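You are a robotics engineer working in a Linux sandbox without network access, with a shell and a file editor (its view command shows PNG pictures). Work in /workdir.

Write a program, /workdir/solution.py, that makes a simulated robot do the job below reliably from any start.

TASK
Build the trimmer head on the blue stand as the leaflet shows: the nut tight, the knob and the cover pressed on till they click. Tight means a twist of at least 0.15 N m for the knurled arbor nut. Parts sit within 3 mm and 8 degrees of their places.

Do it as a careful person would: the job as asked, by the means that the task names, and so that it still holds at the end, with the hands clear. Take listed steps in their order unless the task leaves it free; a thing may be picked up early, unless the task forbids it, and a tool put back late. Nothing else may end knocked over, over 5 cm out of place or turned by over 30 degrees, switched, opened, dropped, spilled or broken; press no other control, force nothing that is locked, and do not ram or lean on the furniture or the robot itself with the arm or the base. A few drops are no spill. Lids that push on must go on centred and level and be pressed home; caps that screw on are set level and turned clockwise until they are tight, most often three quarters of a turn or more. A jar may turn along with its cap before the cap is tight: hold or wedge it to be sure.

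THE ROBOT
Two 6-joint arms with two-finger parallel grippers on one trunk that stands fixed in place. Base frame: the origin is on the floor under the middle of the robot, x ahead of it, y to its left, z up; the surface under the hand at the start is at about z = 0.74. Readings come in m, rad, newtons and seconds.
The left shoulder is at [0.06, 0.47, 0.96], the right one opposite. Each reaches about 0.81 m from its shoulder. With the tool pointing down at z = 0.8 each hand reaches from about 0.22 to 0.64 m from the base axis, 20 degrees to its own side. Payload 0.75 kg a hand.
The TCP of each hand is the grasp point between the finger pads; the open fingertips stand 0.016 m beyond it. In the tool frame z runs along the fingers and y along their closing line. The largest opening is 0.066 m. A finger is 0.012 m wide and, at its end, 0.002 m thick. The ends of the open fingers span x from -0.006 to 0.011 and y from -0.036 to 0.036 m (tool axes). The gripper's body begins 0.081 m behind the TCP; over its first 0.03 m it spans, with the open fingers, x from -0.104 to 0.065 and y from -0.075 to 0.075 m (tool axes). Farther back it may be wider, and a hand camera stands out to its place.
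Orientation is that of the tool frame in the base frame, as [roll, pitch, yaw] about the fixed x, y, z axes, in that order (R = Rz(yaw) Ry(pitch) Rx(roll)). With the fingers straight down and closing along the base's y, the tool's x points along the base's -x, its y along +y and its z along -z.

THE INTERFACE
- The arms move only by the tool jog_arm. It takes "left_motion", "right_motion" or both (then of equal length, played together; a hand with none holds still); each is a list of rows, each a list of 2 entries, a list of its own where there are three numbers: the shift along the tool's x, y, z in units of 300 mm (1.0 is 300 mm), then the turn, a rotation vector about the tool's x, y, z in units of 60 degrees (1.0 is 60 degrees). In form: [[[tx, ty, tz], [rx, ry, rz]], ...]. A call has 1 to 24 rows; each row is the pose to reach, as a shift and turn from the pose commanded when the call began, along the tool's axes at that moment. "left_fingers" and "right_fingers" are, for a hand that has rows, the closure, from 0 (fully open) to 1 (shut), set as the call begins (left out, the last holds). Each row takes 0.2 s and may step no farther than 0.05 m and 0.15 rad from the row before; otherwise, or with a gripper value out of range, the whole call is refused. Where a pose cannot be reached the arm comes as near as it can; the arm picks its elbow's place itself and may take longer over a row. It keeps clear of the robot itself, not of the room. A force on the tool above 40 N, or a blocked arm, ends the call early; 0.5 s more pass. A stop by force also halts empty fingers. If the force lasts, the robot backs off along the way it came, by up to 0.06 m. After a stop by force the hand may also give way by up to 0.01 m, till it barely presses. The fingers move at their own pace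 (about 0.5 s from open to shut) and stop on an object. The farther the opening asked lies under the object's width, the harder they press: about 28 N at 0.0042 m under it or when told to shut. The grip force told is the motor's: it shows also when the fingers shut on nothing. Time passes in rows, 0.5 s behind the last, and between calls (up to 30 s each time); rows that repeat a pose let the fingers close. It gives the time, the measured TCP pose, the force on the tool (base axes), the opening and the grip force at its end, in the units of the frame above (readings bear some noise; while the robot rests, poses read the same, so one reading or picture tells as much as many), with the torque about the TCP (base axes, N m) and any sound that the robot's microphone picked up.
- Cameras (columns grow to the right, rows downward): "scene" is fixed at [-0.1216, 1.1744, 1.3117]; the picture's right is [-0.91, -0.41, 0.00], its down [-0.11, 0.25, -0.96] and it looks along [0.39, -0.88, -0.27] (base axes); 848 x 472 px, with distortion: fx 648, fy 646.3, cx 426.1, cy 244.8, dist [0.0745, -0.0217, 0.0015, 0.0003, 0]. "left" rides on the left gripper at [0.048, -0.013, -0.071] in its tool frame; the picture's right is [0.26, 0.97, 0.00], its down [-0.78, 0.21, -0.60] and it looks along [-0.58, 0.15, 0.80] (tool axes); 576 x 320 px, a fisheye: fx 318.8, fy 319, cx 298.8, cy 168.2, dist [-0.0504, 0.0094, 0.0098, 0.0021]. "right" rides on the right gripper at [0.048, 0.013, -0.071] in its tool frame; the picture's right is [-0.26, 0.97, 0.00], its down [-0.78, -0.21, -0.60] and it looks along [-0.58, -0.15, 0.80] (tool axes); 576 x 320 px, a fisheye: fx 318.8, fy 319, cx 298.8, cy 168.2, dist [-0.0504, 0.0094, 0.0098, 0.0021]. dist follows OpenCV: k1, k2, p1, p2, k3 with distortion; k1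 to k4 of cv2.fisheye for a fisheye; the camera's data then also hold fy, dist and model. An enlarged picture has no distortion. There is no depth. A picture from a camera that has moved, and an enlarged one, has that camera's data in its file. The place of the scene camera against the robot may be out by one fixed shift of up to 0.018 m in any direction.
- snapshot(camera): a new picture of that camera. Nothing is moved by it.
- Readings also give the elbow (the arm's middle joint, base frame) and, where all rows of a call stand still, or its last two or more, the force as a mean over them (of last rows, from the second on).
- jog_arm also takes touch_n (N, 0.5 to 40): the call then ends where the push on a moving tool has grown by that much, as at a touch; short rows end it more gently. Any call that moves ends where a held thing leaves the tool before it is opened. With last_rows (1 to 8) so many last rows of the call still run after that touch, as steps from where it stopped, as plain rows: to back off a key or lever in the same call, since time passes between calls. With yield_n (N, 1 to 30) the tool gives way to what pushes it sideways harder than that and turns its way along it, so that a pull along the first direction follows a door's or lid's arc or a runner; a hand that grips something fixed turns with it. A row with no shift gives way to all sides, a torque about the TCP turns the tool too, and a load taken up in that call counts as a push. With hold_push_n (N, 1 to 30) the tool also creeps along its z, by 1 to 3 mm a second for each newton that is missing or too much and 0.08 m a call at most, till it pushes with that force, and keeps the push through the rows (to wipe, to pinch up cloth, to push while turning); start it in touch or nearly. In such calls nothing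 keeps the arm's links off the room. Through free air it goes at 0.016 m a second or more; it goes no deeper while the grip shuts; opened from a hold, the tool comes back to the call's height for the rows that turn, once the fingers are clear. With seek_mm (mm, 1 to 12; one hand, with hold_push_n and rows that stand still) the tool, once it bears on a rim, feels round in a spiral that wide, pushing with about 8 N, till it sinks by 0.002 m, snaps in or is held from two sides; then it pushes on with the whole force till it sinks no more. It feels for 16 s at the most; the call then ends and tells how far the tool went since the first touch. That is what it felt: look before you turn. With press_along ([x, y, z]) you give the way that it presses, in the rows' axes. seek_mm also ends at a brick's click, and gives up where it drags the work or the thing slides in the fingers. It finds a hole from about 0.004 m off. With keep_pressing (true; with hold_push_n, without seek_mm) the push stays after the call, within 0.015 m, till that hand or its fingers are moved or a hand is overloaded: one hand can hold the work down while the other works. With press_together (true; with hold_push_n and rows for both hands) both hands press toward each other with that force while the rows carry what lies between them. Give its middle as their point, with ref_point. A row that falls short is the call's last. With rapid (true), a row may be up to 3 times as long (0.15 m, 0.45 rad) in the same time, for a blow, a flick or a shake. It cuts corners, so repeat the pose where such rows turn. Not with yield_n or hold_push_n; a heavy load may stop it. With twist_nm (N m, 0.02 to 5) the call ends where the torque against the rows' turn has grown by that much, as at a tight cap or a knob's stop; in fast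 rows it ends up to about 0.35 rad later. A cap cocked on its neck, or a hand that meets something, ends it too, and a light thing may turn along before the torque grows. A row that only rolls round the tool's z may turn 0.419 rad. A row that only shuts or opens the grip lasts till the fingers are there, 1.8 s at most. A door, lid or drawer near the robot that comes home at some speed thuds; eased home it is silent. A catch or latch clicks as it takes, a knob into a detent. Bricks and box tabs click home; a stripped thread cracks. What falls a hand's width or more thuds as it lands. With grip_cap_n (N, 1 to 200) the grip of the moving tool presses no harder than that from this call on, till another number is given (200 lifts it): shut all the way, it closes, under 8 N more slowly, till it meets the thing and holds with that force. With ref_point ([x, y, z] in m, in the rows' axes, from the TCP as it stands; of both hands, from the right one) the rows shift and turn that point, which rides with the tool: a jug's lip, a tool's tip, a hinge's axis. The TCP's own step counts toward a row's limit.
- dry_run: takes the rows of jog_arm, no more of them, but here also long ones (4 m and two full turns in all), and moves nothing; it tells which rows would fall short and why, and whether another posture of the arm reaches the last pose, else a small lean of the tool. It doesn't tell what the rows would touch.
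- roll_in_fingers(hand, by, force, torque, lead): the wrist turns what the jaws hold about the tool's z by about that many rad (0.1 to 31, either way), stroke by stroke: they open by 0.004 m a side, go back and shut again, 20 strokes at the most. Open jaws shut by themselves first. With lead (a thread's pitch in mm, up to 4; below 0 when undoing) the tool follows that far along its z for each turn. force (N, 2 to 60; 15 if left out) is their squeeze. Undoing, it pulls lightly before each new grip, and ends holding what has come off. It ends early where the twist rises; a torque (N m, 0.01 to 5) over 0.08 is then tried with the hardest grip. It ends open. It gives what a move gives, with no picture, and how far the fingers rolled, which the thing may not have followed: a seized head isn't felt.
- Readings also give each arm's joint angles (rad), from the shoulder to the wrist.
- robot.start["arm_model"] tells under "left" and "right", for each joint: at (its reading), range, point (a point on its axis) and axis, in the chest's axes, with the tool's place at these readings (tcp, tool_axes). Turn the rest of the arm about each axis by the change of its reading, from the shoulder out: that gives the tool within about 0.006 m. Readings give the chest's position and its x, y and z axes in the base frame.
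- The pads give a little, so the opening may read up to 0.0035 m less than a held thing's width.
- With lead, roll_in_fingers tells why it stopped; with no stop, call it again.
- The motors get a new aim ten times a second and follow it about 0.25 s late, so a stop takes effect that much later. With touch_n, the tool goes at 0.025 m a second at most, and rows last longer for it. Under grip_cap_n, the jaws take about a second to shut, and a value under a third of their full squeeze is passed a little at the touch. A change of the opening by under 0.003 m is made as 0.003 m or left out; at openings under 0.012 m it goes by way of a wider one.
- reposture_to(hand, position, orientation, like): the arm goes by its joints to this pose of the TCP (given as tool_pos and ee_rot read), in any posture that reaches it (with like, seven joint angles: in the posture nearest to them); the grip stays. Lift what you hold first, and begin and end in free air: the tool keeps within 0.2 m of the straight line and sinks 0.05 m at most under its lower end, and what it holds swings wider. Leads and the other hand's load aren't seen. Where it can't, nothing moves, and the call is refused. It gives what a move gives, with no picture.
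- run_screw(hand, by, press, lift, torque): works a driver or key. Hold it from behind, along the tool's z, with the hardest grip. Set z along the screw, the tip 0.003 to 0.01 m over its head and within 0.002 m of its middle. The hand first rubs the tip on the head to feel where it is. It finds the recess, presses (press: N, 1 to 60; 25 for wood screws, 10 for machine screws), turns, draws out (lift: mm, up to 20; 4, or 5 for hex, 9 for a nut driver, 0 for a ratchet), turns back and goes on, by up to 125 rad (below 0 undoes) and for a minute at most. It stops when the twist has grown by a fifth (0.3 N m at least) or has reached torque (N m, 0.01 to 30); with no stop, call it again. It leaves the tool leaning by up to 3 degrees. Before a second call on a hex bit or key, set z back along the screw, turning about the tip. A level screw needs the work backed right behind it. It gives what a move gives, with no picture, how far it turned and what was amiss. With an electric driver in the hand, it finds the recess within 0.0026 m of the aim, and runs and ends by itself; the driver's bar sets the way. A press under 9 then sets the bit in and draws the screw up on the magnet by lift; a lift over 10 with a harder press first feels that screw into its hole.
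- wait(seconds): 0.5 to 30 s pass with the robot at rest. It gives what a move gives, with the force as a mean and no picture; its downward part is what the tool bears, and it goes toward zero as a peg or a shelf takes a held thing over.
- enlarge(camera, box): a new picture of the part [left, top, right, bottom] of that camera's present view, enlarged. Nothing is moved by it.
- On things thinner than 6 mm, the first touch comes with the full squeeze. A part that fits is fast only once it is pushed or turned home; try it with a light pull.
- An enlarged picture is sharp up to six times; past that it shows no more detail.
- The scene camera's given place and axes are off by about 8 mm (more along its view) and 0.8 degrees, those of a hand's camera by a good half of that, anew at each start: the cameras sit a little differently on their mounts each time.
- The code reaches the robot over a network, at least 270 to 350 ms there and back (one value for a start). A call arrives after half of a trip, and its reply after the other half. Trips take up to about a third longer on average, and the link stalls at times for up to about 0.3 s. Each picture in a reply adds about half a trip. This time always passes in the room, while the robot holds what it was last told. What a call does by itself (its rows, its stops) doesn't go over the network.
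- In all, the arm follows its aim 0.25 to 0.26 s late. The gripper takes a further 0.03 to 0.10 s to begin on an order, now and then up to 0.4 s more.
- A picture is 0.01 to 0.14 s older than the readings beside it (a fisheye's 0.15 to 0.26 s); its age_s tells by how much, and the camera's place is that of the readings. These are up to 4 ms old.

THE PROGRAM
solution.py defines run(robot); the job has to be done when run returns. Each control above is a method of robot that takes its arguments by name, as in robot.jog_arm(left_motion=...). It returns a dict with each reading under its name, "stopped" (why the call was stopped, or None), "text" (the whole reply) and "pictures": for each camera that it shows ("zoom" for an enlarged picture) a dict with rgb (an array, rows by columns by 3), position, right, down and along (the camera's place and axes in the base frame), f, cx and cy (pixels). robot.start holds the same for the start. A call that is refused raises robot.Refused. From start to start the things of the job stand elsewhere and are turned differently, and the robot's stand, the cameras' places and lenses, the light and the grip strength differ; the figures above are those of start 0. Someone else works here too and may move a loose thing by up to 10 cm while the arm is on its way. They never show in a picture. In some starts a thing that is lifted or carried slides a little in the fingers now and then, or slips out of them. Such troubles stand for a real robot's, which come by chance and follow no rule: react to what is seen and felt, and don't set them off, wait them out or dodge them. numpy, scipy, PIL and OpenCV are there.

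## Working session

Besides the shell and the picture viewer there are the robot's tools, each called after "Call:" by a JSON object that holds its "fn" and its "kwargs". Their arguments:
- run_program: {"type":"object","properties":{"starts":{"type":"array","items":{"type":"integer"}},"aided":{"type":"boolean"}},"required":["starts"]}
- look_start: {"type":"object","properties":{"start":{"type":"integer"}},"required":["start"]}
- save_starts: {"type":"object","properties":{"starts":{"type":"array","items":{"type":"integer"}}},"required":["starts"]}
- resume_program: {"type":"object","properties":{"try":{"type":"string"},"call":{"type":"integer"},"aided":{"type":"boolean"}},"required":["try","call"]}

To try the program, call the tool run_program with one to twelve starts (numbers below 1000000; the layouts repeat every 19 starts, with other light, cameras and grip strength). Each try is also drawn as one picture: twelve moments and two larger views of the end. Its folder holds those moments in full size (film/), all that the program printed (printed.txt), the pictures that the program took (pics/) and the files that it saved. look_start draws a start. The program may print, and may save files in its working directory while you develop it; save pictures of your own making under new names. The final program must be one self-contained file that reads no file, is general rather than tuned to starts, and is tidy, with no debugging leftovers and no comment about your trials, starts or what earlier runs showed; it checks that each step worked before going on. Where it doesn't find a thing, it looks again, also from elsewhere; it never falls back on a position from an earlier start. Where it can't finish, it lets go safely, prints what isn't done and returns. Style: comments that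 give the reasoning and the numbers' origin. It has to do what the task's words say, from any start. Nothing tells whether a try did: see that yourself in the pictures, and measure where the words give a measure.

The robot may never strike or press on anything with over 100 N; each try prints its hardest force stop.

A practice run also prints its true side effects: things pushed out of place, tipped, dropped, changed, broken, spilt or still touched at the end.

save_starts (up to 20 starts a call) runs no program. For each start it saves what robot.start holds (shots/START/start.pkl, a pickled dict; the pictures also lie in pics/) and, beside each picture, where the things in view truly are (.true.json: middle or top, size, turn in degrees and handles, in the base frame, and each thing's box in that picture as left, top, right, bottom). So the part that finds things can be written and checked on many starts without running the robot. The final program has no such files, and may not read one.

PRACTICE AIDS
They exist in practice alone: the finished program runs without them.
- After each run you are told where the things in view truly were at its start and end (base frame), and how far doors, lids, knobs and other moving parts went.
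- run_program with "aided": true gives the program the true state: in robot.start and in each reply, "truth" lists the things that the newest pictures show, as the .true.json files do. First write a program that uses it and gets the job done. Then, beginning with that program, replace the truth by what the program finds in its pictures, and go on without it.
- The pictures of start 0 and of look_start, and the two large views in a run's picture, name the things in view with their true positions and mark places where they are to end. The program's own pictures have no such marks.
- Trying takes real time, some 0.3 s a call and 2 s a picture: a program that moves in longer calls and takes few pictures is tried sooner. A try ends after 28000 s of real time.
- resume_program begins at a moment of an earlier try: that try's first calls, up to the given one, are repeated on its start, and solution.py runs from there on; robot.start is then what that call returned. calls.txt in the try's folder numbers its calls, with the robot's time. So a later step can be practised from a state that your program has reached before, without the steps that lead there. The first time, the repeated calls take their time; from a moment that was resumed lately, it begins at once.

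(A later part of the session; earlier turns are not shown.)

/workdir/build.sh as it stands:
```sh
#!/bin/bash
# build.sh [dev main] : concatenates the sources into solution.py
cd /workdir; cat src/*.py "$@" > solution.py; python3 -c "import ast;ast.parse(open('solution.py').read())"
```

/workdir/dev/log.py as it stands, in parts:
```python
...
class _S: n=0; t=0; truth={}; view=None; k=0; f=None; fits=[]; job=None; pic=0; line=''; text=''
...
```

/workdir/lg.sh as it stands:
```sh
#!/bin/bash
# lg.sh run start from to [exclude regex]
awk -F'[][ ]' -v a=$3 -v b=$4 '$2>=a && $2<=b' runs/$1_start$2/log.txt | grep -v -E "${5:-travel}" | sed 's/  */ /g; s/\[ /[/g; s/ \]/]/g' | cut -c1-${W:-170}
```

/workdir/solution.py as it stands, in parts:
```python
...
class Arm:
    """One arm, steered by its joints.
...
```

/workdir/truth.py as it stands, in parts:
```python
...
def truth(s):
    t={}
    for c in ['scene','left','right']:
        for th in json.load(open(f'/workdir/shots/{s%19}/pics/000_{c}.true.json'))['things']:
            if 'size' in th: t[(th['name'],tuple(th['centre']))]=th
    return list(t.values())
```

Call:
{"fn": "run_program", "kwargs": {"starts": [1719,1724,1712,1713,1715,1717,1721,1722,1726,1727,1714,1723]}}

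```text
start 1719: the program ran to its end; ended at 1389 s after 588 calls; force stops 0; side effects: none; picture: runs/043_start1719/film.png
truly, at the start (base frame, m): arbor stand middle [0.348, -0.153, 0.766], turned -34.0 degrees; head housing middle [0.537, 0.127, 0.77], turned -103.0 degrees; line eyelet middle [0.534, -0.049, 0.745], turned 70.0 degrees; line eyelet middle [0.357, -0.027, 0.75], turned 76.0 degrees; clamp washer middle [0.407, 0.143, 0.758], turned -104.0 degrees; bump spring middle [0.264, -0.401, 0.763], turned 37.0 degrees; wound line spool middle [0.388, -0.314, 0.774], turned -87.0 degrees; knurled arbor nut middle [0.432, 0.052, 0.757], turned 75.0 degrees; bump knob middle [0.25, -0.459, 0.76], turned -126.0 degrees; head cover middle [0.374, -0.438, 0.761], turned -104.0 degrees; housing board middle [0.448, 0.071, 0.748], turned -104.0 degrees; spool board middle [0.353, -0.379, 0.744], turned -104.0 degrees; trimmer head leaflet middle [0.648, -0.248, 0.873], turned -99.0 degrees; green work t-shirt middle [0.541, -0.72, 0.8], its own corners (two of the hem, then the upper outer ends) [[0.595, -0.646, 0.747], [0.568, -0.681, 0.746], [0.516, -0.636, 0.763], [0.534, -0.634, 0.746]], the middle of its top edge [0.529, -0.736, 0.841], 10% lying open; small laundry basket middle [0.535, -0.725, 0.785], turned -104.0 degrees
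truly, at the end (base frame, m): arbor stand middle [0.348, -0.153, 0.766], turned -34.0 degrees; head housing middle [0.348, -0.153, 0.791], turned 146.0 degrees; line eyelet middle [0.31, -0.127, 0.793], turned -34.0 degrees; line eyelet middle [0.386, -0.178, 0.793], turned 148.0 degrees; clamp washer middle [0.347, -0.153, 0.776], turned -95.0 degrees; bump spring middle [0.347, -0.153, 0.792], turned 62.0 degrees; wound line spool middle [0.346, -0.153, 0.807], turned -64.0 degrees; knurled arbor nut middle [0.348, -0.153, 0.786], turned -102.0 degrees; bump knob middle [0.346, -0.153, 0.835], turned -79.0 degrees; head cover middle [0.348, -0.153, 0.817], turned -42.0 degrees; spool board middle [0.353, -0.379, 0.744], turned -104.0 degrees; green work t-shirt middle [0.541, -0.72, 0.8], its own corners (two of the hem, then the upper outer ends) [[0.595, -0.646, 0.747], [0.568, -0.681, 0.746], [0.516, -0.636, 0.763], [0.534, -0.634, 0.746]], the middle of its top edge [0.529, -0.736, 0.841], 10% lying open; small laundry basket middle [0.535, -0.725, 0.785], turned -104.0 degrees; trimmer head leaflet middle [0.648, -0.248, 0.873], turned -99.0 degrees
+ was:l0 _1++ eye:l45F _45 eye:r45F _46++++++ T=1388 n=588 cpu=97

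start 1724: the program ran to its end; ended at 1425 s after 606 calls; force stops 0; side effects: none; picture: runs/043_start1724/film.png
truly, at the start (base frame, m): arbor stand middle [0.536, 0.023, 0.766], turned 45.0 degrees; head housing middle [0.735, 0.169, 0.769], turned -177.0 degrees; line eyelet middle [0.606, 0.265, 0.759], turned -142.0 degrees; line eyelet middle [0.595, 0.183, 0.759], turned 119.0 degrees; clamp washer middle [0.63, 0.295, 0.758], turned -122.0 degrees; bump spring middle [0.427, -0.088, 0.763], turned -154.0 degrees; wound line spool middle [0.509, -0.121, 0.774], turned -35.0 degrees; knurled arbor nut middle [0.551, 0.192, 0.757], turned -21.0 degrees; bump knob middle [0.297, -0.215, 0.76], turned 168.0 degrees; head cover middle [0.416, -0.264, 0.761], turned 139.0 degrees; spool board middle [0.425, -0.175, 0.744], turned -121.0 degrees; housing board middle [0.648, 0.213, 0.748], turned -122.0 degrees
truly, at the end (base frame, m): arbor stand middle [0.537, 0.025, 0.766], turned 48.0 degrees; head housing middle [0.537, 0.025, 0.791], turned -131.0 degrees; line eyelet middle [0.566, 0.059, 0.793], turned -131.0 degrees; line eyelet middle [0.507, -0.009, 0.793], turned 49.0 degrees; clamp washer middle [0.537, 0.025, 0.776], turned -157.0 degrees; bump spring middle [0.536, 0.025, 0.792], turned -96.0 degrees; wound line spool middle [0.535, 0.026, 0.807], turned 61.0 degrees; knurled arbor nut middle [0.537, 0.025, 0.786], turned -51.0 degrees; bump knob middle [0.535, 0.026, 0.835], turned 80.0 degrees; head cover middle [0.537, 0.025, 0.817], turned -88.0 degrees; green work t-shirt middle [0.523, -0.564, 0.8], its own corners (two of the hem, then the upper outer ends) [[0.595, -0.51, 0.747], [0.56, -0.535,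 0.746], [0.523, -0.477, 0.763], [0.54, -0.481, 0.746]], the middle of its top edge [0.506, -0.576, 0.841], 10% lying open; small laundry basket middle [0.516, -0.568, 0.785], turned -121.0 degrees; spool board middle [0.425, -0.175, 0.744], turned -121.0 degrees
 shover40[-90  60]+++++++++ shovel11[111 -73] shovel11[ 92 -64] T=1425 n=606 cpu=94

start 1712: the program ran to its end; ended at 1394 s after 596 calls; force stops 0; side effects: none; picture: runs/043_start1712/film.png
truly, at the start (base frame, m): arbor stand middle [0.417, -0.171, 0.766], turned -162.0 degrees; head housing middle [0.562, 0.063, 0.77], turned 157.0 degrees; line eyelet middle [0.398, 0.085, 0.75], turned -60.0 degrees; line eyelet middle [0.416, -0.014, 0.759], turned -121.0 degrees; clamp washer middle [0.473, 0.131, 0.758], turned -120.0 degrees; bump spring middle [0.266, -0.328, 0.763], turned 82.0 degrees; wound line spool middle [0.366, -0.342, 0.774], turned -85.0 degrees; knurled arbor nut middle [0.394, 0.035, 0.757], turned 112.0 degrees; bump knob middle [0.304, -0.258, 0.76], turned -134.0 degrees; head cover middle [0.26, -0.467, 0.759], turned 79.0 degrees; housing board middle [0.492, 0.05, 0.748], turned -120.0 degrees; spool board middle [0.259, -0.347, 0.744], turned -120.0 degrees; trimmer head leaflet middle [0.612, -0.287, 0.873], turned -118.0 degrees
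truly, at the end (base frame, m): arbor stand middle [0.417, -0.171, 0.766], turned -162.0 degrees; head housing middle [0.417, -0.171, 0.791], turned 18.0 degrees; line eyelet middle [0.461, -0.157, 0.793], turned 18.0 degrees; line eyelet middle [0.374, -0.185, 0.793], turned -162.0 degrees; clamp washer middle [0.416, -0.171, 0.776], turned 171.0 degrees; bump spring middle [0.416, -0.172, 0.792], turned 88.0 degrees; wound line spool middle [0.418, -0.172, 0.807], turned -90.0 degrees; knurled arbor nut middle [0.417, -0.171, 0.786], turned 119.0 degrees; bump knob middle [0.418, -0.172, 0.835], turned -142.0 degrees; head cover middle [0.417, -0.171, 0.817], turned 54.0 degrees; spool board middle [0.259, -0.347, 0.744], turned -120.0 degrees; green work t-shirt middle [0.361, -0.735, 0.8], its own corners (two of the hem, then the upper outer ends) [[0.433, -0.679, 0.747], [0.398, -0.705, 0.746], [0.36, -0.648, 0.763], [0.378, -0.651, 0.746]], the middle of its top edge [0.345, -0.747, 0.841], 10% lying open; small laundry basket middle [0.354, -0.738, 0.785], turned -120.0 degrees; trimmer head leaflet middle [0.612, -0.287, 0.873], turned -118.0 degrees
 hou:l30 _30+ was:l0 _0+++ eye:l0F _0+++++ T=1394 n=596 cpu=98

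start 1713: the program ran to its end; ended at 1310 s after 585 calls; force stops 0; side effects: none; picture: runs/043_start1713/film.png
truly, at the start (base frame, m): arbor stand middle [0.478, -0.036, 0.766], turned 93.0 degrees; head housing middle [0.54, 0.22, 0.77], turned 73.0 degrees; line eyelet middle [0.531, 0.118, 0.759], turned 72.0 degrees; line eyelet middle [0.391, 0.119, 0.759], turned -130.0 degrees; clamp washer middle [0.393, 0.262, 0.758], turned -86.0 degrees; bump spring middle [0.397, -0.198, 0.763], turned 42.0 degrees; wound line spool middle [0.566, -0.155, 0.774], turned -78.0 degrees; knurled arbor nut middle [0.443, 0.098, 0.757], turned -72.0 degrees; bump knob middle [0.415, -0.262, 0.76], turned 79.0 degrees; head cover middle [0.537, -0.328, 0.761], turned 121.0 degrees; spool board middle [0.484, -0.254, 0.744], turned -86.0 degrees; housing board middle [0.455, 0.205, 0.748], turned -86.0 degrees
truly, at the end (base frame, m): arbor stand middle [0.48, -0.037, 0.766], turned 94.0 degrees; head housing middle [0.48, -0.037, 0.791], turned 93.0 degrees; line eyelet middle [0.477, 0.008, 0.793], turned 93.0 degrees; line eyelet middle [0.482, -0.082, 0.793], turned 93.0 degrees; clamp washer middle [0.48, -0.037, 0.776], turned -179.0 degrees; bump spring middle [0.479, -0.037, 0.792], turned 47.0 degrees; wound line spool middle [0.479, -0.037, 0.807], turned -65.0 degrees; knurled arbor nut middle [0.48, -0.037, 0.786], turned -54.0 degrees; bump knob middle [0.479, -0.037, 0.835], turned 71.0 degrees; head cover middle [0.48, -0.037, 0.817], turned 142.0 degrees; spool board middle [0.484, -0.254, 0.744], turned -86.0 degrees; housing board middle [0.455, 0.205, 0.748], turned -86.0 degrees
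 shover20[-79   0]++++ eye:l0 _1+++++ shover11[97 -1] T=1309 n=585 cpu=95

start 1715: the program ran to its end; ended at 1491 s after 666 calls; force stops 0; side effects: none; picture: runs/043_start1715/film.png
truly, at the start (base frame, m): arbor stand middle [0.56, 0.057, 0.766], turned 104.0 degrees; head housing middle [0.52, 0.361, 0.769], turned 168.0 degrees; line eyelet middle [0.56, 0.213, 0.745], turned 110.0 degrees; line eyelet middle [0.427, 0.099, 0.75], turned 134.0 degrees; clamp washer middle [0.368, 0.332, 0.758], turned -77.0 degrees; bump spring middle [0.498, -0.08, 0.763], turned 98.0 degrees; wound line spool middle [0.585, -0.101, 0.774], turned -80.0 degrees; knurled arbor nut middle [0.416, 0.157, 0.748], turned 140.0 degrees; bump knob middle [0.472, -0.162, 0.76], turned 103.0 degrees; head cover middle [0.625, -0.218, 0.761], turned 176.0 degrees; housing board middle [0.438, 0.287, 0.748], turned -77.0 degrees; trimmer head leaflet middle [0.801, 0.097, 0.873], turned -83.0 degrees; spool board middle [0.56, -0.166, 0.744], turned -80.0 degrees
truly, at the end (base frame, m): arbor stand middle [0.557, 0.054, 0.766], turned 106.0 degrees; head housing middle [0.557, 0.054, 0.791], turned 105.0 degrees; line eyelet middle [0.545, 0.097, 0.793], turned 105.0 degrees; line eyelet middle [0.569, 0.01, 0.793], turned 105.0 degrees; clamp washer middle [0.556, 0.054, 0.776], turned -171.0 degrees; bump spring middle [0.556, 0.054, 0.792], turned 95.0 degrees; wound line spool middle [0.555, 0.054, 0.807], turned -53.0 degrees; knurled arbor nut middle [0.557, 0.054, 0.786], turned 149.0 degrees; bump knob middle [0.555, 0.054, 0.835], turned 171.0 degrees; head cover middle [0.557, 0.054, 0.817], turned -159.0 degrees; housing board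 middle [0.438, 0.287, 0.748], turned -77.0 degrees
 eye:l0F _1 shovel30[-150  -10]+++ eye:l10F _10 eye:l45F _46++++++ shovel26[162   7] T=1490 n=666 cpu=115

start 1717: the program ran to its end; ended at 1377 s after 608 calls; force stops 0; side effects: none; picture: runs/043_start1717/film.png
truly, at the start (base frame, m): arbor stand middle [0.491, -0.013, 0.766], turned -174.0 degrees; head housing middle [0.507, 0.311, 0.769], turned 1.0 degrees; line eyelet middle [0.363, 0.217, 0.759], turned 134.0 degrees; line eyelet middle [0.448, 0.146, 0.759], turned 95.0 degrees; clamp washer middle [0.352, 0.276, 0.758], turned -78.0 degrees; bump spring middle [0.401, -0.126, 0.753], turned -145.0 degrees; wound line spool middle [0.541, -0.161, 0.774], turned -72.0 degrees; knurled arbor nut middle [0.394, 0.001, 0.748], turned 85.0 degrees; bump knob middle [0.458, -0.24, 0.76], turned -166.0 degrees; head cover middle [0.537, -0.339, 0.761], turned 7.0 degrees; housing board middle [0.422, 0.23, 0.748], turned -78.0 degrees; spool board middle [0.527, -0.229, 0.744], turned -72.0 degrees; trimmer head leaflet middle [0.719, 0.097, 0.873], turned -84.0 degrees
truly, at the end (base frame, m): arbor stand middle [0.489, -0.014, 0.766], turned -176.0 degrees; head housing middle [0.489, -0.014, 0.791], turned -175.0 degrees; line eyelet middle [0.534, -0.01, 0.793], turned 5.0 degrees; line eyelet middle [0.443, -0.018, 0.793], turned 5.0 degrees; clamp washer middle [0.489, -0.014, 0.776], turned -176.0 degrees; bump spring middle [0.488, -0.013, 0.792], turned 150.0 degrees; wound line spool middle [0.488, -0.014, 0.807], turned -45.0 degrees; knurled arbor nut middle [0.489, -0.014, 0.786], turned 55.0 degrees; bump knob middle [0.488, -0.014, 0.835], turned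 -121.0 degrees; head cover middle [0.489, -0.014, 0.817], turned 44.0 degrees; housing board middle [0.422, 0.23, 0.748], turned -78.0 degrees; spool board middle [0.527, -0.229, 0.744], turned -72.0 degrees
 nut:r10 _10 shovel30[-90 -20]+++++ spr:r0 _1++++ shover11[108  23] T=1377 n=608 cpu=98

start 1721: the program ran to its end; ended at 1260 s after 553 calls; force stops 0; side effects: none; picture: runs/043_start1721/film.png
truly, at the start (base frame, m): arbor stand middle [0.349, -0.038, 0.766], turned 19.0 degrees; head housing middle [0.422, 0.274, 0.77], turned 1.0 degrees; line eyelet middle [0.483, 0.053, 0.745], turned -174.0 degrees; line eyelet middle [0.328, 0.128, 0.759], turned 114.0 degrees; clamp washer middle [0.308, 0.233, 0.758], turned -85.0 degrees; bump spring middle [0.321, -0.259, 0.763], turned -119.0 degrees; wound line spool middle [0.406, -0.185, 0.774], turned 140.0 degrees; knurled arbor nut middle [0.399, 0.149, 0.757], turned -152.0 degrees; bump knob middle [0.325, -0.377, 0.76], turned -179.0 degrees; head cover middle [0.447, -0.328, 0.761], turned -87.0 degrees; housing board middle [0.371, 0.178, 0.748], turned -85.0 degrees; spool board middle [0.409, -0.278, 0.744], turned -87.0 degrees; trimmer head leaflet middle [0.655, -0.031, 0.873], turned -88.0 degrees; green work t-shirt middle [0.72, -0.537, 0.8], its own corners (two of the hem, then the upper outer ends) [[0.747, -0.45, 0.747], [0.733, -0.491, 0.746], [0.669, -0.466, 0.763], [0.685, -0.459, 0.746]], the middle of its top edge [0.714, -0.556, 0.841], 10% lying open; small laundry basket middle [0.717, -0.544, 0.785], turned -85.0 degrees
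truly, at the end (base frame, m): arbor stand middle [0.349, -0.038, 0.766], turned 19.0 degrees; head housing middle [0.349, -0.039, 0.791], turned 20.0 degrees; line eyelet middle [0.306, -0.054, 0.793], turned 20.0 degrees; line eyelet middle [0.392, -0.024, 0.793], turned 20.0 degrees; clamp washer middle [0.349, -0.038, 0.776], turned -159.0 degrees; bump spring middle [0.349, -0.038, 0.792], turned -96.0 degrees; wound line spool middle [0.349, -0.039, 0.807], turned 171.0 degrees; knurled arbor nut middle [0.349, -0.038, 0.786], turned -131.0 degrees; bump knob middle [0.349, -0.039, 0.835], turned -140.0 degrees; head cover middle [0.349, -0.039, 0.817], turned -25.0 degrees; spool board middle [0.409, -0.278, 0.744], turned -87.0 degrees; grey work shorts middle [0.622, 0.492, 0.78], its own corners (two of the hem, then the upper outer ends) [[0.588, 0.434, 0.747], [0.692, 0.405, 0.746], [0.675, 0.593, 0.747], [0.556, 0.513, 0.746]], the middle of its top edge [0.53, 0.573, 0.746], 20% lying open; small laundry basket middle [0.624, 0.492, 0.785], turned -85.0 degrees; housing board middle [0.369, 0.175, 0.748], turned -84.0 degrees
+++ eye:l10E _10 eye:l45F _44++++++ T=1260 n=553 cpu=93

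start 1722: the program ran to its end; ended at 1416 s after 608 calls; force stops 0; side effects: none; picture: runs/043_start1722/film.png
truly, at the start (base frame, m): arbor stand middle [0.477, -0.2, 0.766], turned -31.0 degrees; head housing middle [0.541, 0.044, 0.77], turned 108.0 degrees; line eyelet middle [0.563, -0.094, 0.749], turned -110.0 degrees; line eyelet middle [0.379, -0.044, 0.759], turned 114.0 degrees; clamp washer middle [0.439, 0.113, 0.758], turned -104.0 degrees; bump spring middle [0.261, -0.465, 0.763], turned -97.0 degrees; wound line spool middle [0.419, -0.321, 0.774], turned -16.0 degrees; knurled arbor nut middle [0.452, -0.081, 0.748], turned -68.0 degrees; bump knob middle [0.3, -0.42, 0.76], turned -104.0 degrees; head cover middle [0.406, -0.53, 0.758], turned 158.0 degrees; housing board middle [0.48, 0.04, 0.748], turned -104.0 degrees; spool board middle [0.365, -0.405, 0.744], turned -104.0 degrees; trimmer head leaflet middle [0.731, -0.181, 0.873], turned -92.0 degrees
truly, at the end (base frame, m): arbor stand middle [0.477, -0.2, 0.766], turned -31.0 degrees; head housing middle [0.477, -0.2, 0.791], turned 149.0 degrees; line eyelet middle [0.438, -0.177, 0.793], turned 149.0 degrees; line eyelet middle [0.516, -0.223, 0.793], turned 149.0 degrees; clamp washer middle [0.476, -0.2, 0.776], turned -159.0 degrees; bump spring middle [0.476, -0.201, 0.792], turned -45.0 degrees; wound line spool middle [0.476, -0.2, 0.807], turned -10.0 degrees; knurled arbor nut middle [0.477, -0.2, 0.786], turned -115.0 degrees; bump knob middle [0.476, -0.2, 0.835], turned -75.0 degrees; head cover middle [0.477, -0.2, 0.817], turned 76.0 degrees; spool board middle [0.365, -0.405, 0.744], turned -104.0 degrees
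+ was:l0 _0++ eye:r30 _28 eye:l45 _45++++++ T=1416 n=608 cpu=99

start 1726: the program ran to its end; ended at 1336 s after 566 calls; force stops 0; side effects: none; picture: runs/043_start1726/film.png
truly, at the start (base frame, m): arbor stand middle [0.449, -0.105, 0.766], turned 89.0 degrees; head housing middle [0.484, 0.133, 0.77], turned -124.0 degrees; line eyelet middle [0.382, 0.145, 0.759], turned -163.0 degrees; line eyelet middle [0.387, 0.057, 0.759], turned 157.0 degrees; clamp washer middle [0.401, 0.214, 0.758], turned -102.0 degrees; bump spring middle [0.303, -0.37, 0.763], turned -109.0 degrees; wound line spool middle [0.463, -0.252, 0.774], turned -107.0 degrees; knurled arbor nut middle [0.326, -0.045, 0.748], turned 152.0 degrees; bump knob middle [0.319, -0.221, 0.76], turned -79.0 degrees; head cover middle [0.436, -0.365, 0.761], turned -93.0 degrees; spool board middle [0.383, -0.303, 0.744], turned -103.0 degrees; housing board middle [0.445, 0.143, 0.748], turned -102.0 degrees; trimmer head leaflet middle [0.691, -0.029, 0.873], turned -98.0 degrees
truly, at the end (base frame, m): arbor stand middle [0.449, -0.105, 0.766], turned 89.0 degrees; head housing middle [0.449, -0.106, 0.791], turned -91.0 degrees; line eyelet middle [0.448, -0.151, 0.793], turned 89.0 degrees; line eyelet middle [0.449, -0.06, 0.793], turned 89.0 degrees; clamp washer middle [0.448, -0.105, 0.776], turned -145.0 degrees; bump spring middle [0.449, -0.106, 0.792], turned -95.0 degrees; wound line spool middle [0.449, -0.106, 0.807], turned -134.0 degrees; knurled arbor nut middle [0.449, -0.105, 0.786], turned 117.0 degrees; bump knob middle [0.449, -0.106, 0.835], turned -82.0 degrees; head cover middle [0.449, -0.106, 0.817], turned -105.0 degrees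; spool board middle [0.383, -0.303, 0.744], turned -103.0 degrees; green work t-shirt middle [0.574, -0.642, 0.8], its own corners (two of the hem, then the upper outer ends) [[0.624, -0.566, 0.747], [0.599, -0.602, 0.746], [0.545, -0.56, 0.763], [0.562, -0.557, 0.746]], the middle of its top edge [0.562, -0.658, 0.841], 10% lying open; small laundry basket middle [0.568, -0.648, 0.785], turned -102.0 degrees
+ was:l0 _0++ eye:l0 _0++++++ T=1336 n=566 cpu=96

start 1727: the program ran to its end; ended at 1285 s after 548 calls; force stops 0; side effects: none; picture: runs/043_start1727/film.png
truly, at the start (base frame, m): arbor stand middle [0.453, -0.088, 0.766], turned 131.0 degrees; head housing middle [0.493, 0.127, 0.769], turned -14.0 degrees; line eyelet middle [0.323, 0.169, 0.759], turned 76.0 degrees; line eyelet middle [0.314, -0.009, 0.75], turned -101.0 degrees; clamp washer middle [0.342, 0.21, 0.758], turned -94.0 degrees; bump spring middle [0.252, -0.364, 0.754], turned 74.0 degrees; wound line spool middle [0.433, -0.264, 0.774], turned -176.0 degrees; knurled arbor nut middle [0.399, 0.077, 0.757], turned 79.0 degrees; bump knob middle [0.318, -0.193, 0.758], turned -15.0 degrees; head cover middle [0.274, -0.295, 0.76], turned 177.0 degrees; housing board middle [0.396, 0.146, 0.748], turned -94.0 degrees; trimmer head leaflet middle [0.676, -0.082, 0.873], turned -95.0 degrees; spool board middle [0.368, -0.313, 0.744], turned -94.0 degrees
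truly, at the end (base frame, m): arbor stand middle [0.453, -0.088, 0.766], turned 131.0 degrees; head housing middle [0.453, -0.088, 0.791], turned -51.0 degrees; line eyelet middle [0.482, -0.123, 0.793], turned 129.0 degrees; line eyelet middle [0.424, -0.053, 0.793], turned -51.0 degrees; clamp washer middle [0.452, -0.088, 0.776], turned -135.0 degrees; bump spring middle [0.451, -0.088, 0.792], turned 72.0 degrees; wound line spool middle [0.451, -0.089, 0.807], turned -167.0 degrees; knurled arbor nut middle [0.453, -0.088, 0.786], turned 60.0 degrees; bump knob middle [0.451, -0.089, 0.835], turned -65.0 degrees; head cover middle [0.453, -0.088, 0.817], turned 41.0 degrees; spool board middle [0.368, -0.313, 0.744], turned -94.0 degrees; green work t-shirt middle [0.634, -0.613, 0.8], its own corners (two of the hem, then the upper outer ends) [[0.673, -0.531, 0.747], [0.653, -0.57, 0.746], [0.594, -0.536, 0.763], [0.611, -0.531, 0.746]], the middle of its top edge [0.625, -0.631, 0.841], 10% lying open; housing board middle [0.393, 0.146, 0.748], turned -94.0 degrees; small laundry basket middle [0.629, -0.62, 0.785], turned -94.0 degrees
+ was:l0 _1+++ eye:l0F _1+++++ T=1285 n=548 cpu=94

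start 1714: the program ran to its end; ended at 1462 s after 660 calls; force stops 0; side effects: none; picture: runs/043_start1714/film.png
truly, at the start (base frame, m): arbor stand middle [0.554, 0.057, 0.766], turned 129.0 degrees; head housing middle [0.604, 0.345, 0.768], turned -75.0 degrees; line eyelet middle [0.445, 0.379, 0.759], turned 24.0 degrees; line eyelet middle [0.435, 0.019, 0.75], turned -100.0 degrees; clamp washer middle [0.443, 0.336, 0.758], turned -86.0 degrees; bump spring middle [0.43, -0.257, 0.763], turned 104.0 degrees; wound line spool middle [0.601, -0.111, 0.773], turned -63.0 degrees; knurled arbor nut middle [0.459, 0.188, 0.757], turned 123.0 degrees; bump knob middle [0.414, -0.056, 0.757], turned -96.0 degrees; head cover middle [0.561, -0.283, 0.759], turned 97.0 degrees; housing board middle [0.505, 0.28, 0.748], turned -86.0 degrees; spool board middle [0.501, -0.176, 0.744], turned -91.0 degrees
truly, at the end (base frame, m): arbor stand middle [0.55, 0.061, 0.766], turned 128.0 degrees; head housing middle [0.55, 0.061, 0.791], turned -50.0 degrees; line eyelet middle [0.579, 0.026, 0.793], turned -50.0 degrees; line eyelet middle [0.52, 0.096, 0.793], turned -50.0 degrees; clamp washer middle [0.55, 0.06, 0.776], turned -171.0 degrees; wound line spool middle [0.548, 0.061, 0.807], turned 8.0 degrees; knurled arbor nut middle [0.55, 0.061, 0.786], turned 107.0 degrees; bump knob middle [0.548, 0.061, 0.835], turned -142.0 degrees; head cover middle [0.55, 0.061, 0.817], turned -142.0 degrees; housing board middle [0.505, 0.28, 0.748], turned -86.0 degrees
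 eye:l20 _20 shovel30[-130    0] hou:l10 !163 housing slipped out of the!++++ eye:l0F _1+++++ shovel18[140   0] T=1462 n=660 cpu=107

start 1723: the program ran to its end; ended at 1232 s after 560 calls; force stops 0; side effects: none; picture: runs/043_start1723/film.png
truly, at the start (base frame, m): arbor stand middle [0.468, 0.041, 0.766], turned -99.0 degrees; head housing middle [0.528, 0.201, 0.768], turned 45.0 degrees; line eyelet middle [0.45, 0.39, 0.75], turned -93.0 degrees; line eyelet middle [0.362, 0.194, 0.759], turned 174.0 degrees; clamp washer middle [0.374, 0.32, 0.758], turned -93.0 degrees; bump spring middle [0.425, -0.134, 0.763], turned 89.0 degrees; wound line spool middle [0.509, -0.1, 0.774], turned 9.0 degrees; knurled arbor nut middle [0.43, 0.213, 0.757], turned 152.0 degrees; bump knob middle [0.329, -0.229, 0.758], turned 42.0 degrees; head cover middle [0.485, -0.231, 0.761], turned -174.0 degrees; housing board middle [0.429, 0.257, 0.748], turned -93.0 degrees; spool board middle [0.426, -0.189, 0.744], turned -91.0 degrees; trimmer head leaflet middle [0.728, 0.038, 0.873], turned -97.0 degrees
truly, at the end (base frame, m): arbor stand middle [0.471, 0.043, 0.766], turned -107.0 degrees; head housing middle [0.471, 0.043, 0.791], turned 73.0 degrees; line eyelet middle [0.484, 0.087, 0.793], turned 73.0 degrees; line eyelet middle [0.458, 0.0, 0.793], turned -107.0 degrees; clamp washer middle [0.47, 0.044, 0.776], turned -165.0 degrees; bump spring middle [0.47, 0.043, 0.792], turned 83.0 degrees; wound line spool middle [0.47, 0.043, 0.807], turned 25.0 degrees; knurled arbor nut middle [0.471, 0.043, 0.786], turned 138.0 degrees; bump knob middle [0.47, 0.043, 0.835], turned -77.0 degrees; head cover middle [0.471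, 0.043, 0.817], turned 179.0 degrees; housing board middle [0.429, 0.257, 0.748], turned -93.0 degrees; spool board middle [0.426, -0.189, 0.744], turned -91.0 degrees
 shovel20[-70   0]+++ eye:l10F _10++++++ shovel6[89  5] T=1232 n=560 cpu=93
```

```bash
cd /workdir && cp -r src keep/src043; for d in runs/043_start*; do echo -n "$d twist $(grep -c 'torque grew' $d/log.txt) heard: "; grep -o "heard[^']*" $d/log.txt | cut -c1-40 | sort | uniq -c | tr '\n' ';' | sed 's/  */ /g'; grep "roll 0.6" $d/log.txt | tail -1 | grep -o "M .*"; done; W=200 ./lg.sh 043 1714 0 9999 | grep -E "roll|STOP" | tail -12
```

```text
runs/043_start1712 twist 2 heard:  2 heard: snap;M [18. -2. 40.] w 18.7
runs/043_start1713 twist 2 heard:  2 heard: snap;M [-8. -4. 29.] w 18.5
runs/043_start1714 twist 2 heard:  2 heard: snap;M [ -4. -14.  19.] w 18.7
runs/043_start1715 twist 2 heard:  2 heard: snap;M [ 9. 24. 32.] w 18.9
runs/043_start1717 twist 2 heard:  2 heard: snap;M [-16.  -3.  15.] w 18.8
runs/043_start1719 twist 3 heard:  2 heard: snap;M [10. 16. 20.] w 18.7
runs/043_start1721 twist 2 heard:  2 heard: snap;M [ 0.  8. 31.] w 18.8
runs/043_start1722 twist 2 heard:  2 heard: snap;M [ 0.  4. 16.] w 18.7
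runs/043_start1723 twist 2 heard:  2 heard: snap;M [-14.  19.  22.] w 18.7
runs/043_start1724 twist 2 heard:  2 heard: snap;M [-7.  5. 26.] w 18.7
runs/043_start1726 twist 2 heard:  2 heard: snap;M [ 0. -3. 22.] w 18.4
runs/043_start1727 twist 2 heard:  2 heard: snap;M [12. 22. 33.] w 18.8
[311 705] roll -2.7 q -2.70 True [-0.1 -0.6 -1.6] M [-3. 2. -7.] w 28.7
[313 711] roll 2.7 q 2.70 True [0.4 0.2 -2.3] M [-5. -7. 23.] w 18.5
[315 716] roll -1.4 q -1.40 True [0. -0.4 -0.2] M [7. 3. -8.] w 28.3
[317 719] STOP/HEARD stopped in row 3 (left hand): the torque grew by the amount asked; the commanded pose is now the measured one []
[318 720] roll 1.4 q -1.20 False [0.3 0.4 -0.3] M [-17. -19. 13.] w 18.5
[320 723] roll -0.8 q -0.80 True [0.3 0.8 -0.4] M [-1. -2. 6.] w 28.5
[322 726] STOP/HEARD stopped in row 3 (left hand): the torque grew by the amount asked; the commanded pose is now the measured one []
[323 727] roll 0.8 q -0.26 False [-0.7 0.8 -0.1] M [18. 14. 5.] w 18.5
[325 730] roll -0.6 q -0.60 True [-0.9 0.8 -0.3] M [-9. -2. -7.] w 28.5
[327 734] roll 0.6 q 0.59 True [-0. -0.4 -0.3] M [-4. -14. 19.] w 18.7
[575 1289] STOP/HEARD None ['heard: snap']
[617 1377] STOP/HEARD None ['heard: snap']
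```

View /workdir/runs/043_start1714/film.png

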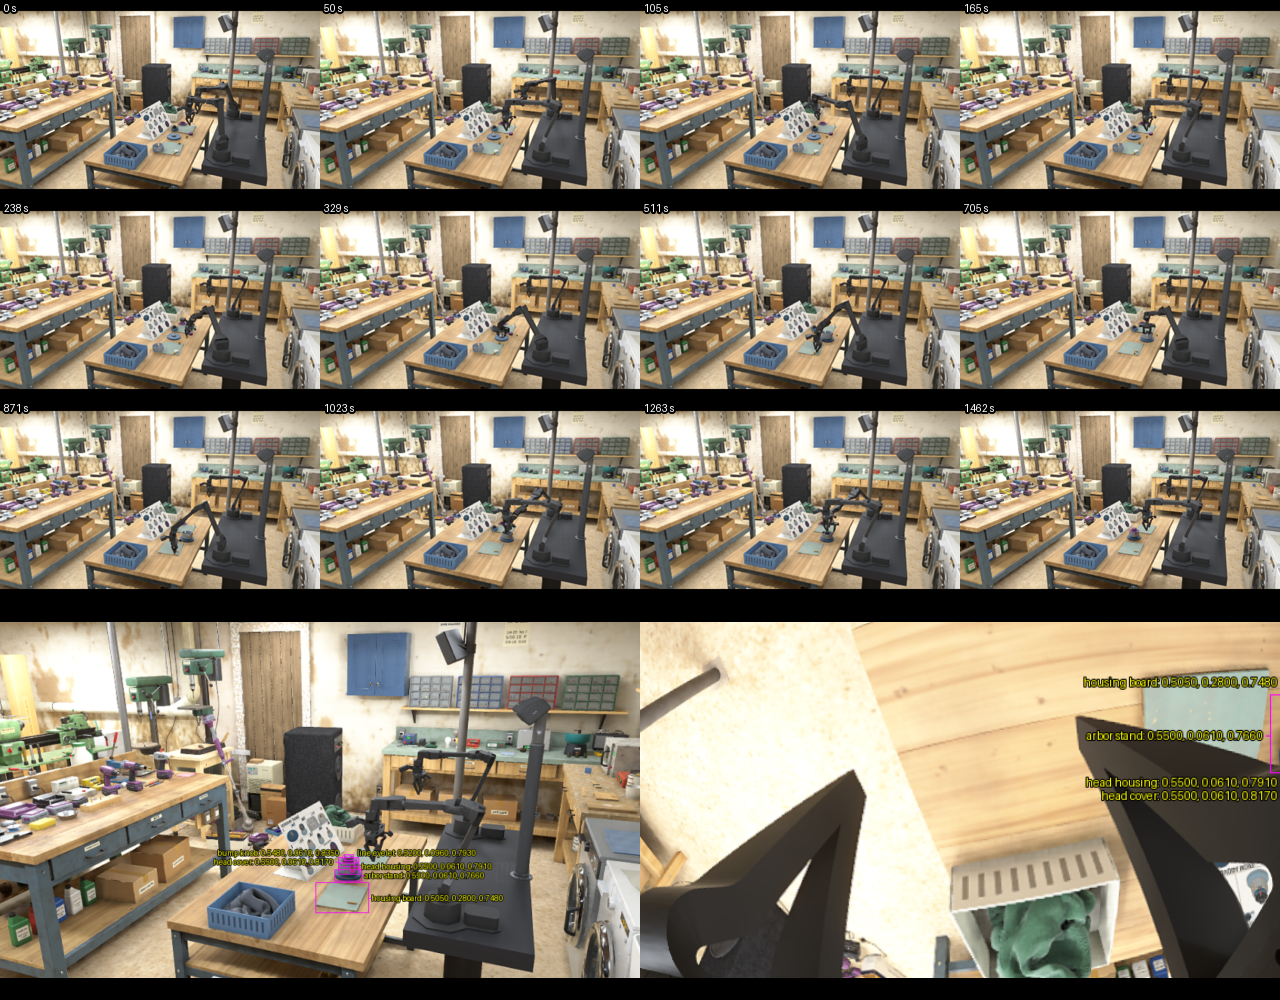

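```bash
cd /workdir; for f in $(grep -l "  stroke" runs/*/log.txt | tail -14); do echo -n "$f: "; grep -E "  stroke" $f | awk '{printf "%s %.0f; ", substr($4,1,1), $5}'; echo; done
```

```text
runs/033_start223/log.txt: F 9; F 57; F 113; F 163; F -154; F -100; T -46; T -46; F -46; 
runs/033_start227/log.txt: F -20; F 33; F 86; F 136; F -173; F -120; F -68; T -54; T -75; F -76; 
runs/034_start209/log.txt: F -76; F -24; F 26; F 79; F 131; F -179; F -127; T -115; T -134; F -134; 
runs/034_start210/log.txt: F -115; F -62; F -12; F 40; F 94; F 145; F -167; T -176; T -176; F -176; 
runs/034_start211/log.txt: F 177; F -130; F -78; F -28; F 24; F 75; T 127; T 141; F 122; 
runs/034_start212/log.txt: F 3; F 58; F 109; F 153; F -152; F -106; T -51; T -52; F -52; 
runs/034_start214/log.txt: F -146; F -97; F -44; F 9; F 60; F 110; F 166; T 157; T 157; F 156; 
runs/034_start215/log.txt: F -5; F 47; F 90; F 146; F -167; F -125; T -59; T -65; F -65; 
runs/034_start216/log.txt: F 151; F -152; F -95; F -43; F 3; F 60; F 114; T 91; T 91; F 91; 
runs/034_start217/log.txt: F -55; F -6; F -116; N -116; F -49; F -1; F 54; F 100; F 149; F -156; F -104; T -105; T -105; F -106; 
runs/034_start225/log.txt: F -165; F -115; F -62; F -8; F 42; F 91; F 147; T 137; T 137; F 136; 
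runs/034_start226/log.txt: F 112; F 168; F -140; F -78; F -32; F 24; F 84; T 49; T 49; F 49; 
runs/034_start242/log.txt: F 14; F 63; F 116; F 173; F -134; F -86; F -33; T -44; T -44; F -44; 
runs/034_start261/log.txt: F 8; F 59; F 112; F 164; F -147; F -94; F -39; T -49; T -48; F -49; 
```

```bash
cd /workdir && cat > dev/peak.py <<'E'

# ---- dev: how high does the twist on the tight nut go
_stroke=Arm.stroke
def _peak(a,point,angle,depth=0.0,**o):
    r=_stroke(a,point,angle,depth,**o)
    if not o:
        print('tight at yaw',_S.truth['nut'][0]['yaw'])
        for tw in .2,.25,.3,.36:
            s=_stroke(a,point,1.2,twist_nm=tw)[1]; y=_S.truth['nut'][0]['yaw']; _stroke(a,point,1.2)
            print(tw,'stop' if s else 'slip',y,_S.truth['nut'][0]['yaw'],end='; ')
        raise RuntimeError('done')
    return r
Arm.stroke=_peak
E
./build.sh dev/log.py dev/peak.py && python3 -m py_compile solution.py
```

```text
(no output)
```

Call:
{"fn": "run_program", "kwargs": {"starts": [1717,1722], "aided": true}}

```text
start 1717: the program ran to its end; ended at 774 s after 353 calls; force stops 0; side effects: none; picture: runs/044_start1717/film.png
truly, at the start (base frame, m): arbor stand middle [0.491, -0.013, 0.766], turned -174.0 degrees; head housing middle [0.507, 0.311, 0.769], turned 1.0 degrees; line eyelet middle [0.363, 0.217, 0.759], turned 134.0 degrees; line eyelet middle [0.448, 0.146, 0.759], turned 95.0 degrees; clamp washer middle [0.352, 0.276, 0.758], turned -78.0 degrees; bump spring middle [0.401, -0.126, 0.753], turned -145.0 degrees; wound line spool middle [0.541, -0.161, 0.774], turned -72.0 degrees; knurled arbor nut middle [0.394, 0.001, 0.748], turned 85.0 degrees; bump knob middle [0.458, -0.24, 0.76], turned -166.0 degrees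; head cover middle [0.537, -0.339, 0.761], turned 7.0 degrees; housing board middle [0.422, 0.23, 0.748], turned -78.0 degrees; spool board middle [0.527, -0.229, 0.744], turned -72.0 degrees; trimmer head leaflet middle [0.719, 0.097, 0.873], turned -84.0 degrees
truly, at the end (base frame, m): arbor stand middle [0.39, 0.026, 0.766], turned -179.0 degrees; head housing middle [0.39, 0.026, 0.791], turned 180.0 degrees; line eyelet middle [0.363, 0.217, 0.759], turned 134.0 degrees; line eyelet middle [0.448, 0.146, 0.759], turned 95.0 degrees; clamp washer middle [0.39, 0.026, 0.776], turned -160.0 degrees; bump spring middle [0.401, -0.126, 0.753], turned -145.0 degrees; wound line spool middle [0.541, -0.161, 0.774], turned -72.0 degrees; knurled arbor nut middle [0.39, 0.026, 0.786], turned 83.0 degrees; bump knob middle [0.458, -0.24, 0.76], turned -166.0 degrees; head cover middle [0.537, -0.339, 0.761], turned 7.0 degrees; housing board middle [0.422, 0.23, 0.748], turned -78.0 degrees; spool board middle [0.527, -0.229, 0.744], turned -72.0 degrees; trimmer head leaflet middle [0.719, 0.097, 0.873], turned -84.0 degrees
tight at yaw 84.0
0.2 stop 84.0 84.0; 0.25 slip 84.0 83.0; 0.3 slip 83.0 83.0; 0.36 slip 83.0 83.0;            ~^^^^^^^^
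  File "solution.py", line 2150, in tighten
    arm.stroke(on_nut()[:3, 3], 1.2)
    ~~~~~~~~~~^^^^^^^^^^^^^^^^^^^^^^
  File "solution.py", line 2374, in _peak
    raise RuntimeError('done')
RuntimeError: done

 nut:l10 _11 shover20[-100   39]++ nut:l10 >11 T9.0 T=773 n=353 cpu=64

start 1722: the program ran to its end; ended at 908 s after 378 calls; force stops 0; side effects: none; picture: runs/044_start1722/film.png
truly, at the start (base frame, m): arbor stand middle [0.477, -0.2, 0.766], turned -31.0 degrees; head housing middle [0.541, 0.044, 0.77], turned 108.0 degrees; line eyelet middle [0.563, -0.094, 0.749], turned -110.0 degrees; line eyelet middle [0.379, -0.044, 0.759], turned 114.0 degrees; clamp washer middle [0.439, 0.113, 0.758], turned -104.0 degrees; bump spring middle [0.261, -0.465, 0.763], turned -97.0 degrees; wound line spool middle [0.419, -0.321, 0.774], turned -16.0 degrees; knurled arbor nut middle [0.452, -0.081, 0.748], turned -68.0 degrees; bump knob middle [0.3, -0.42, 0.76], turned -104.0 degrees; head cover middle [0.406, -0.53, 0.758], turned 158.0 degrees; housing board middle [0.48, 0.04, 0.748], turned -104.0 degrees; spool board middle [0.365, -0.405, 0.744], turned -104.0 degrees; trimmer head leaflet middle [0.731, -0.181, 0.873], turned -92.0 degrees
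truly, at the end (base frame, m): arbor stand middle [0.477, -0.201, 0.766], turned -31.0 degrees; head housing middle [0.477, -0.201, 0.791], turned -29.0 degrees; line eyelet middle [0.563, -0.094, 0.749], turned -110.0 degrees; line eyelet middle [0.379, -0.044, 0.759], turned 114.0 degrees; clamp washer middle [0.476, -0.2, 0.776], turned -163.0 degrees; bump spring middle [0.261, -0.465, 0.763], turned -97.0 degrees; wound line spool middle [0.419, -0.321, 0.774], turned -16.0 degrees; knurled arbor nut middle [0.477, -0.201, 0.786], turned -113.0 degrees; bump knob middle [0.3, -0.42, 0.76], turned -104.0 degrees; head cover middle [0.406, -0.53, 0.758], turned 158.0 degrees; spool board middle [0.365, -0.405, 0.744], turned -104.0 degrees; trimmer head leaflet middle [0.731, -0.181, 0.873], turned -92.0 degrees; housing board middle [0.48, 0.04, 0.748], turned -104.0 degrees
tight at yaw -112.0
0.2 stop -112.0 -112.0; 0.25 slip -112.0 -113.0; 0.3 slip -113.0 -113.0; 0.36 slip -113.0 -113.0;            ~^^^^^^^^
  File "solution.py", line 2150, in tighten
    arm.stroke(on_nut()[:3, 3], 1.2)
    ~~~~~~~~~~^^^^^^^^^^^^^^^^^^^^^^
  File "solution.py", line 2374, in _peak
    raise RuntimeError('done')
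RuntimeError: done

 hou:r40 !101 housing slipped out of the! hou:r40 !122 housing is not where it wa!+ was:l0 _0+ nut:r0 >1 T9.0 T=907 n=378 cpu=71
```

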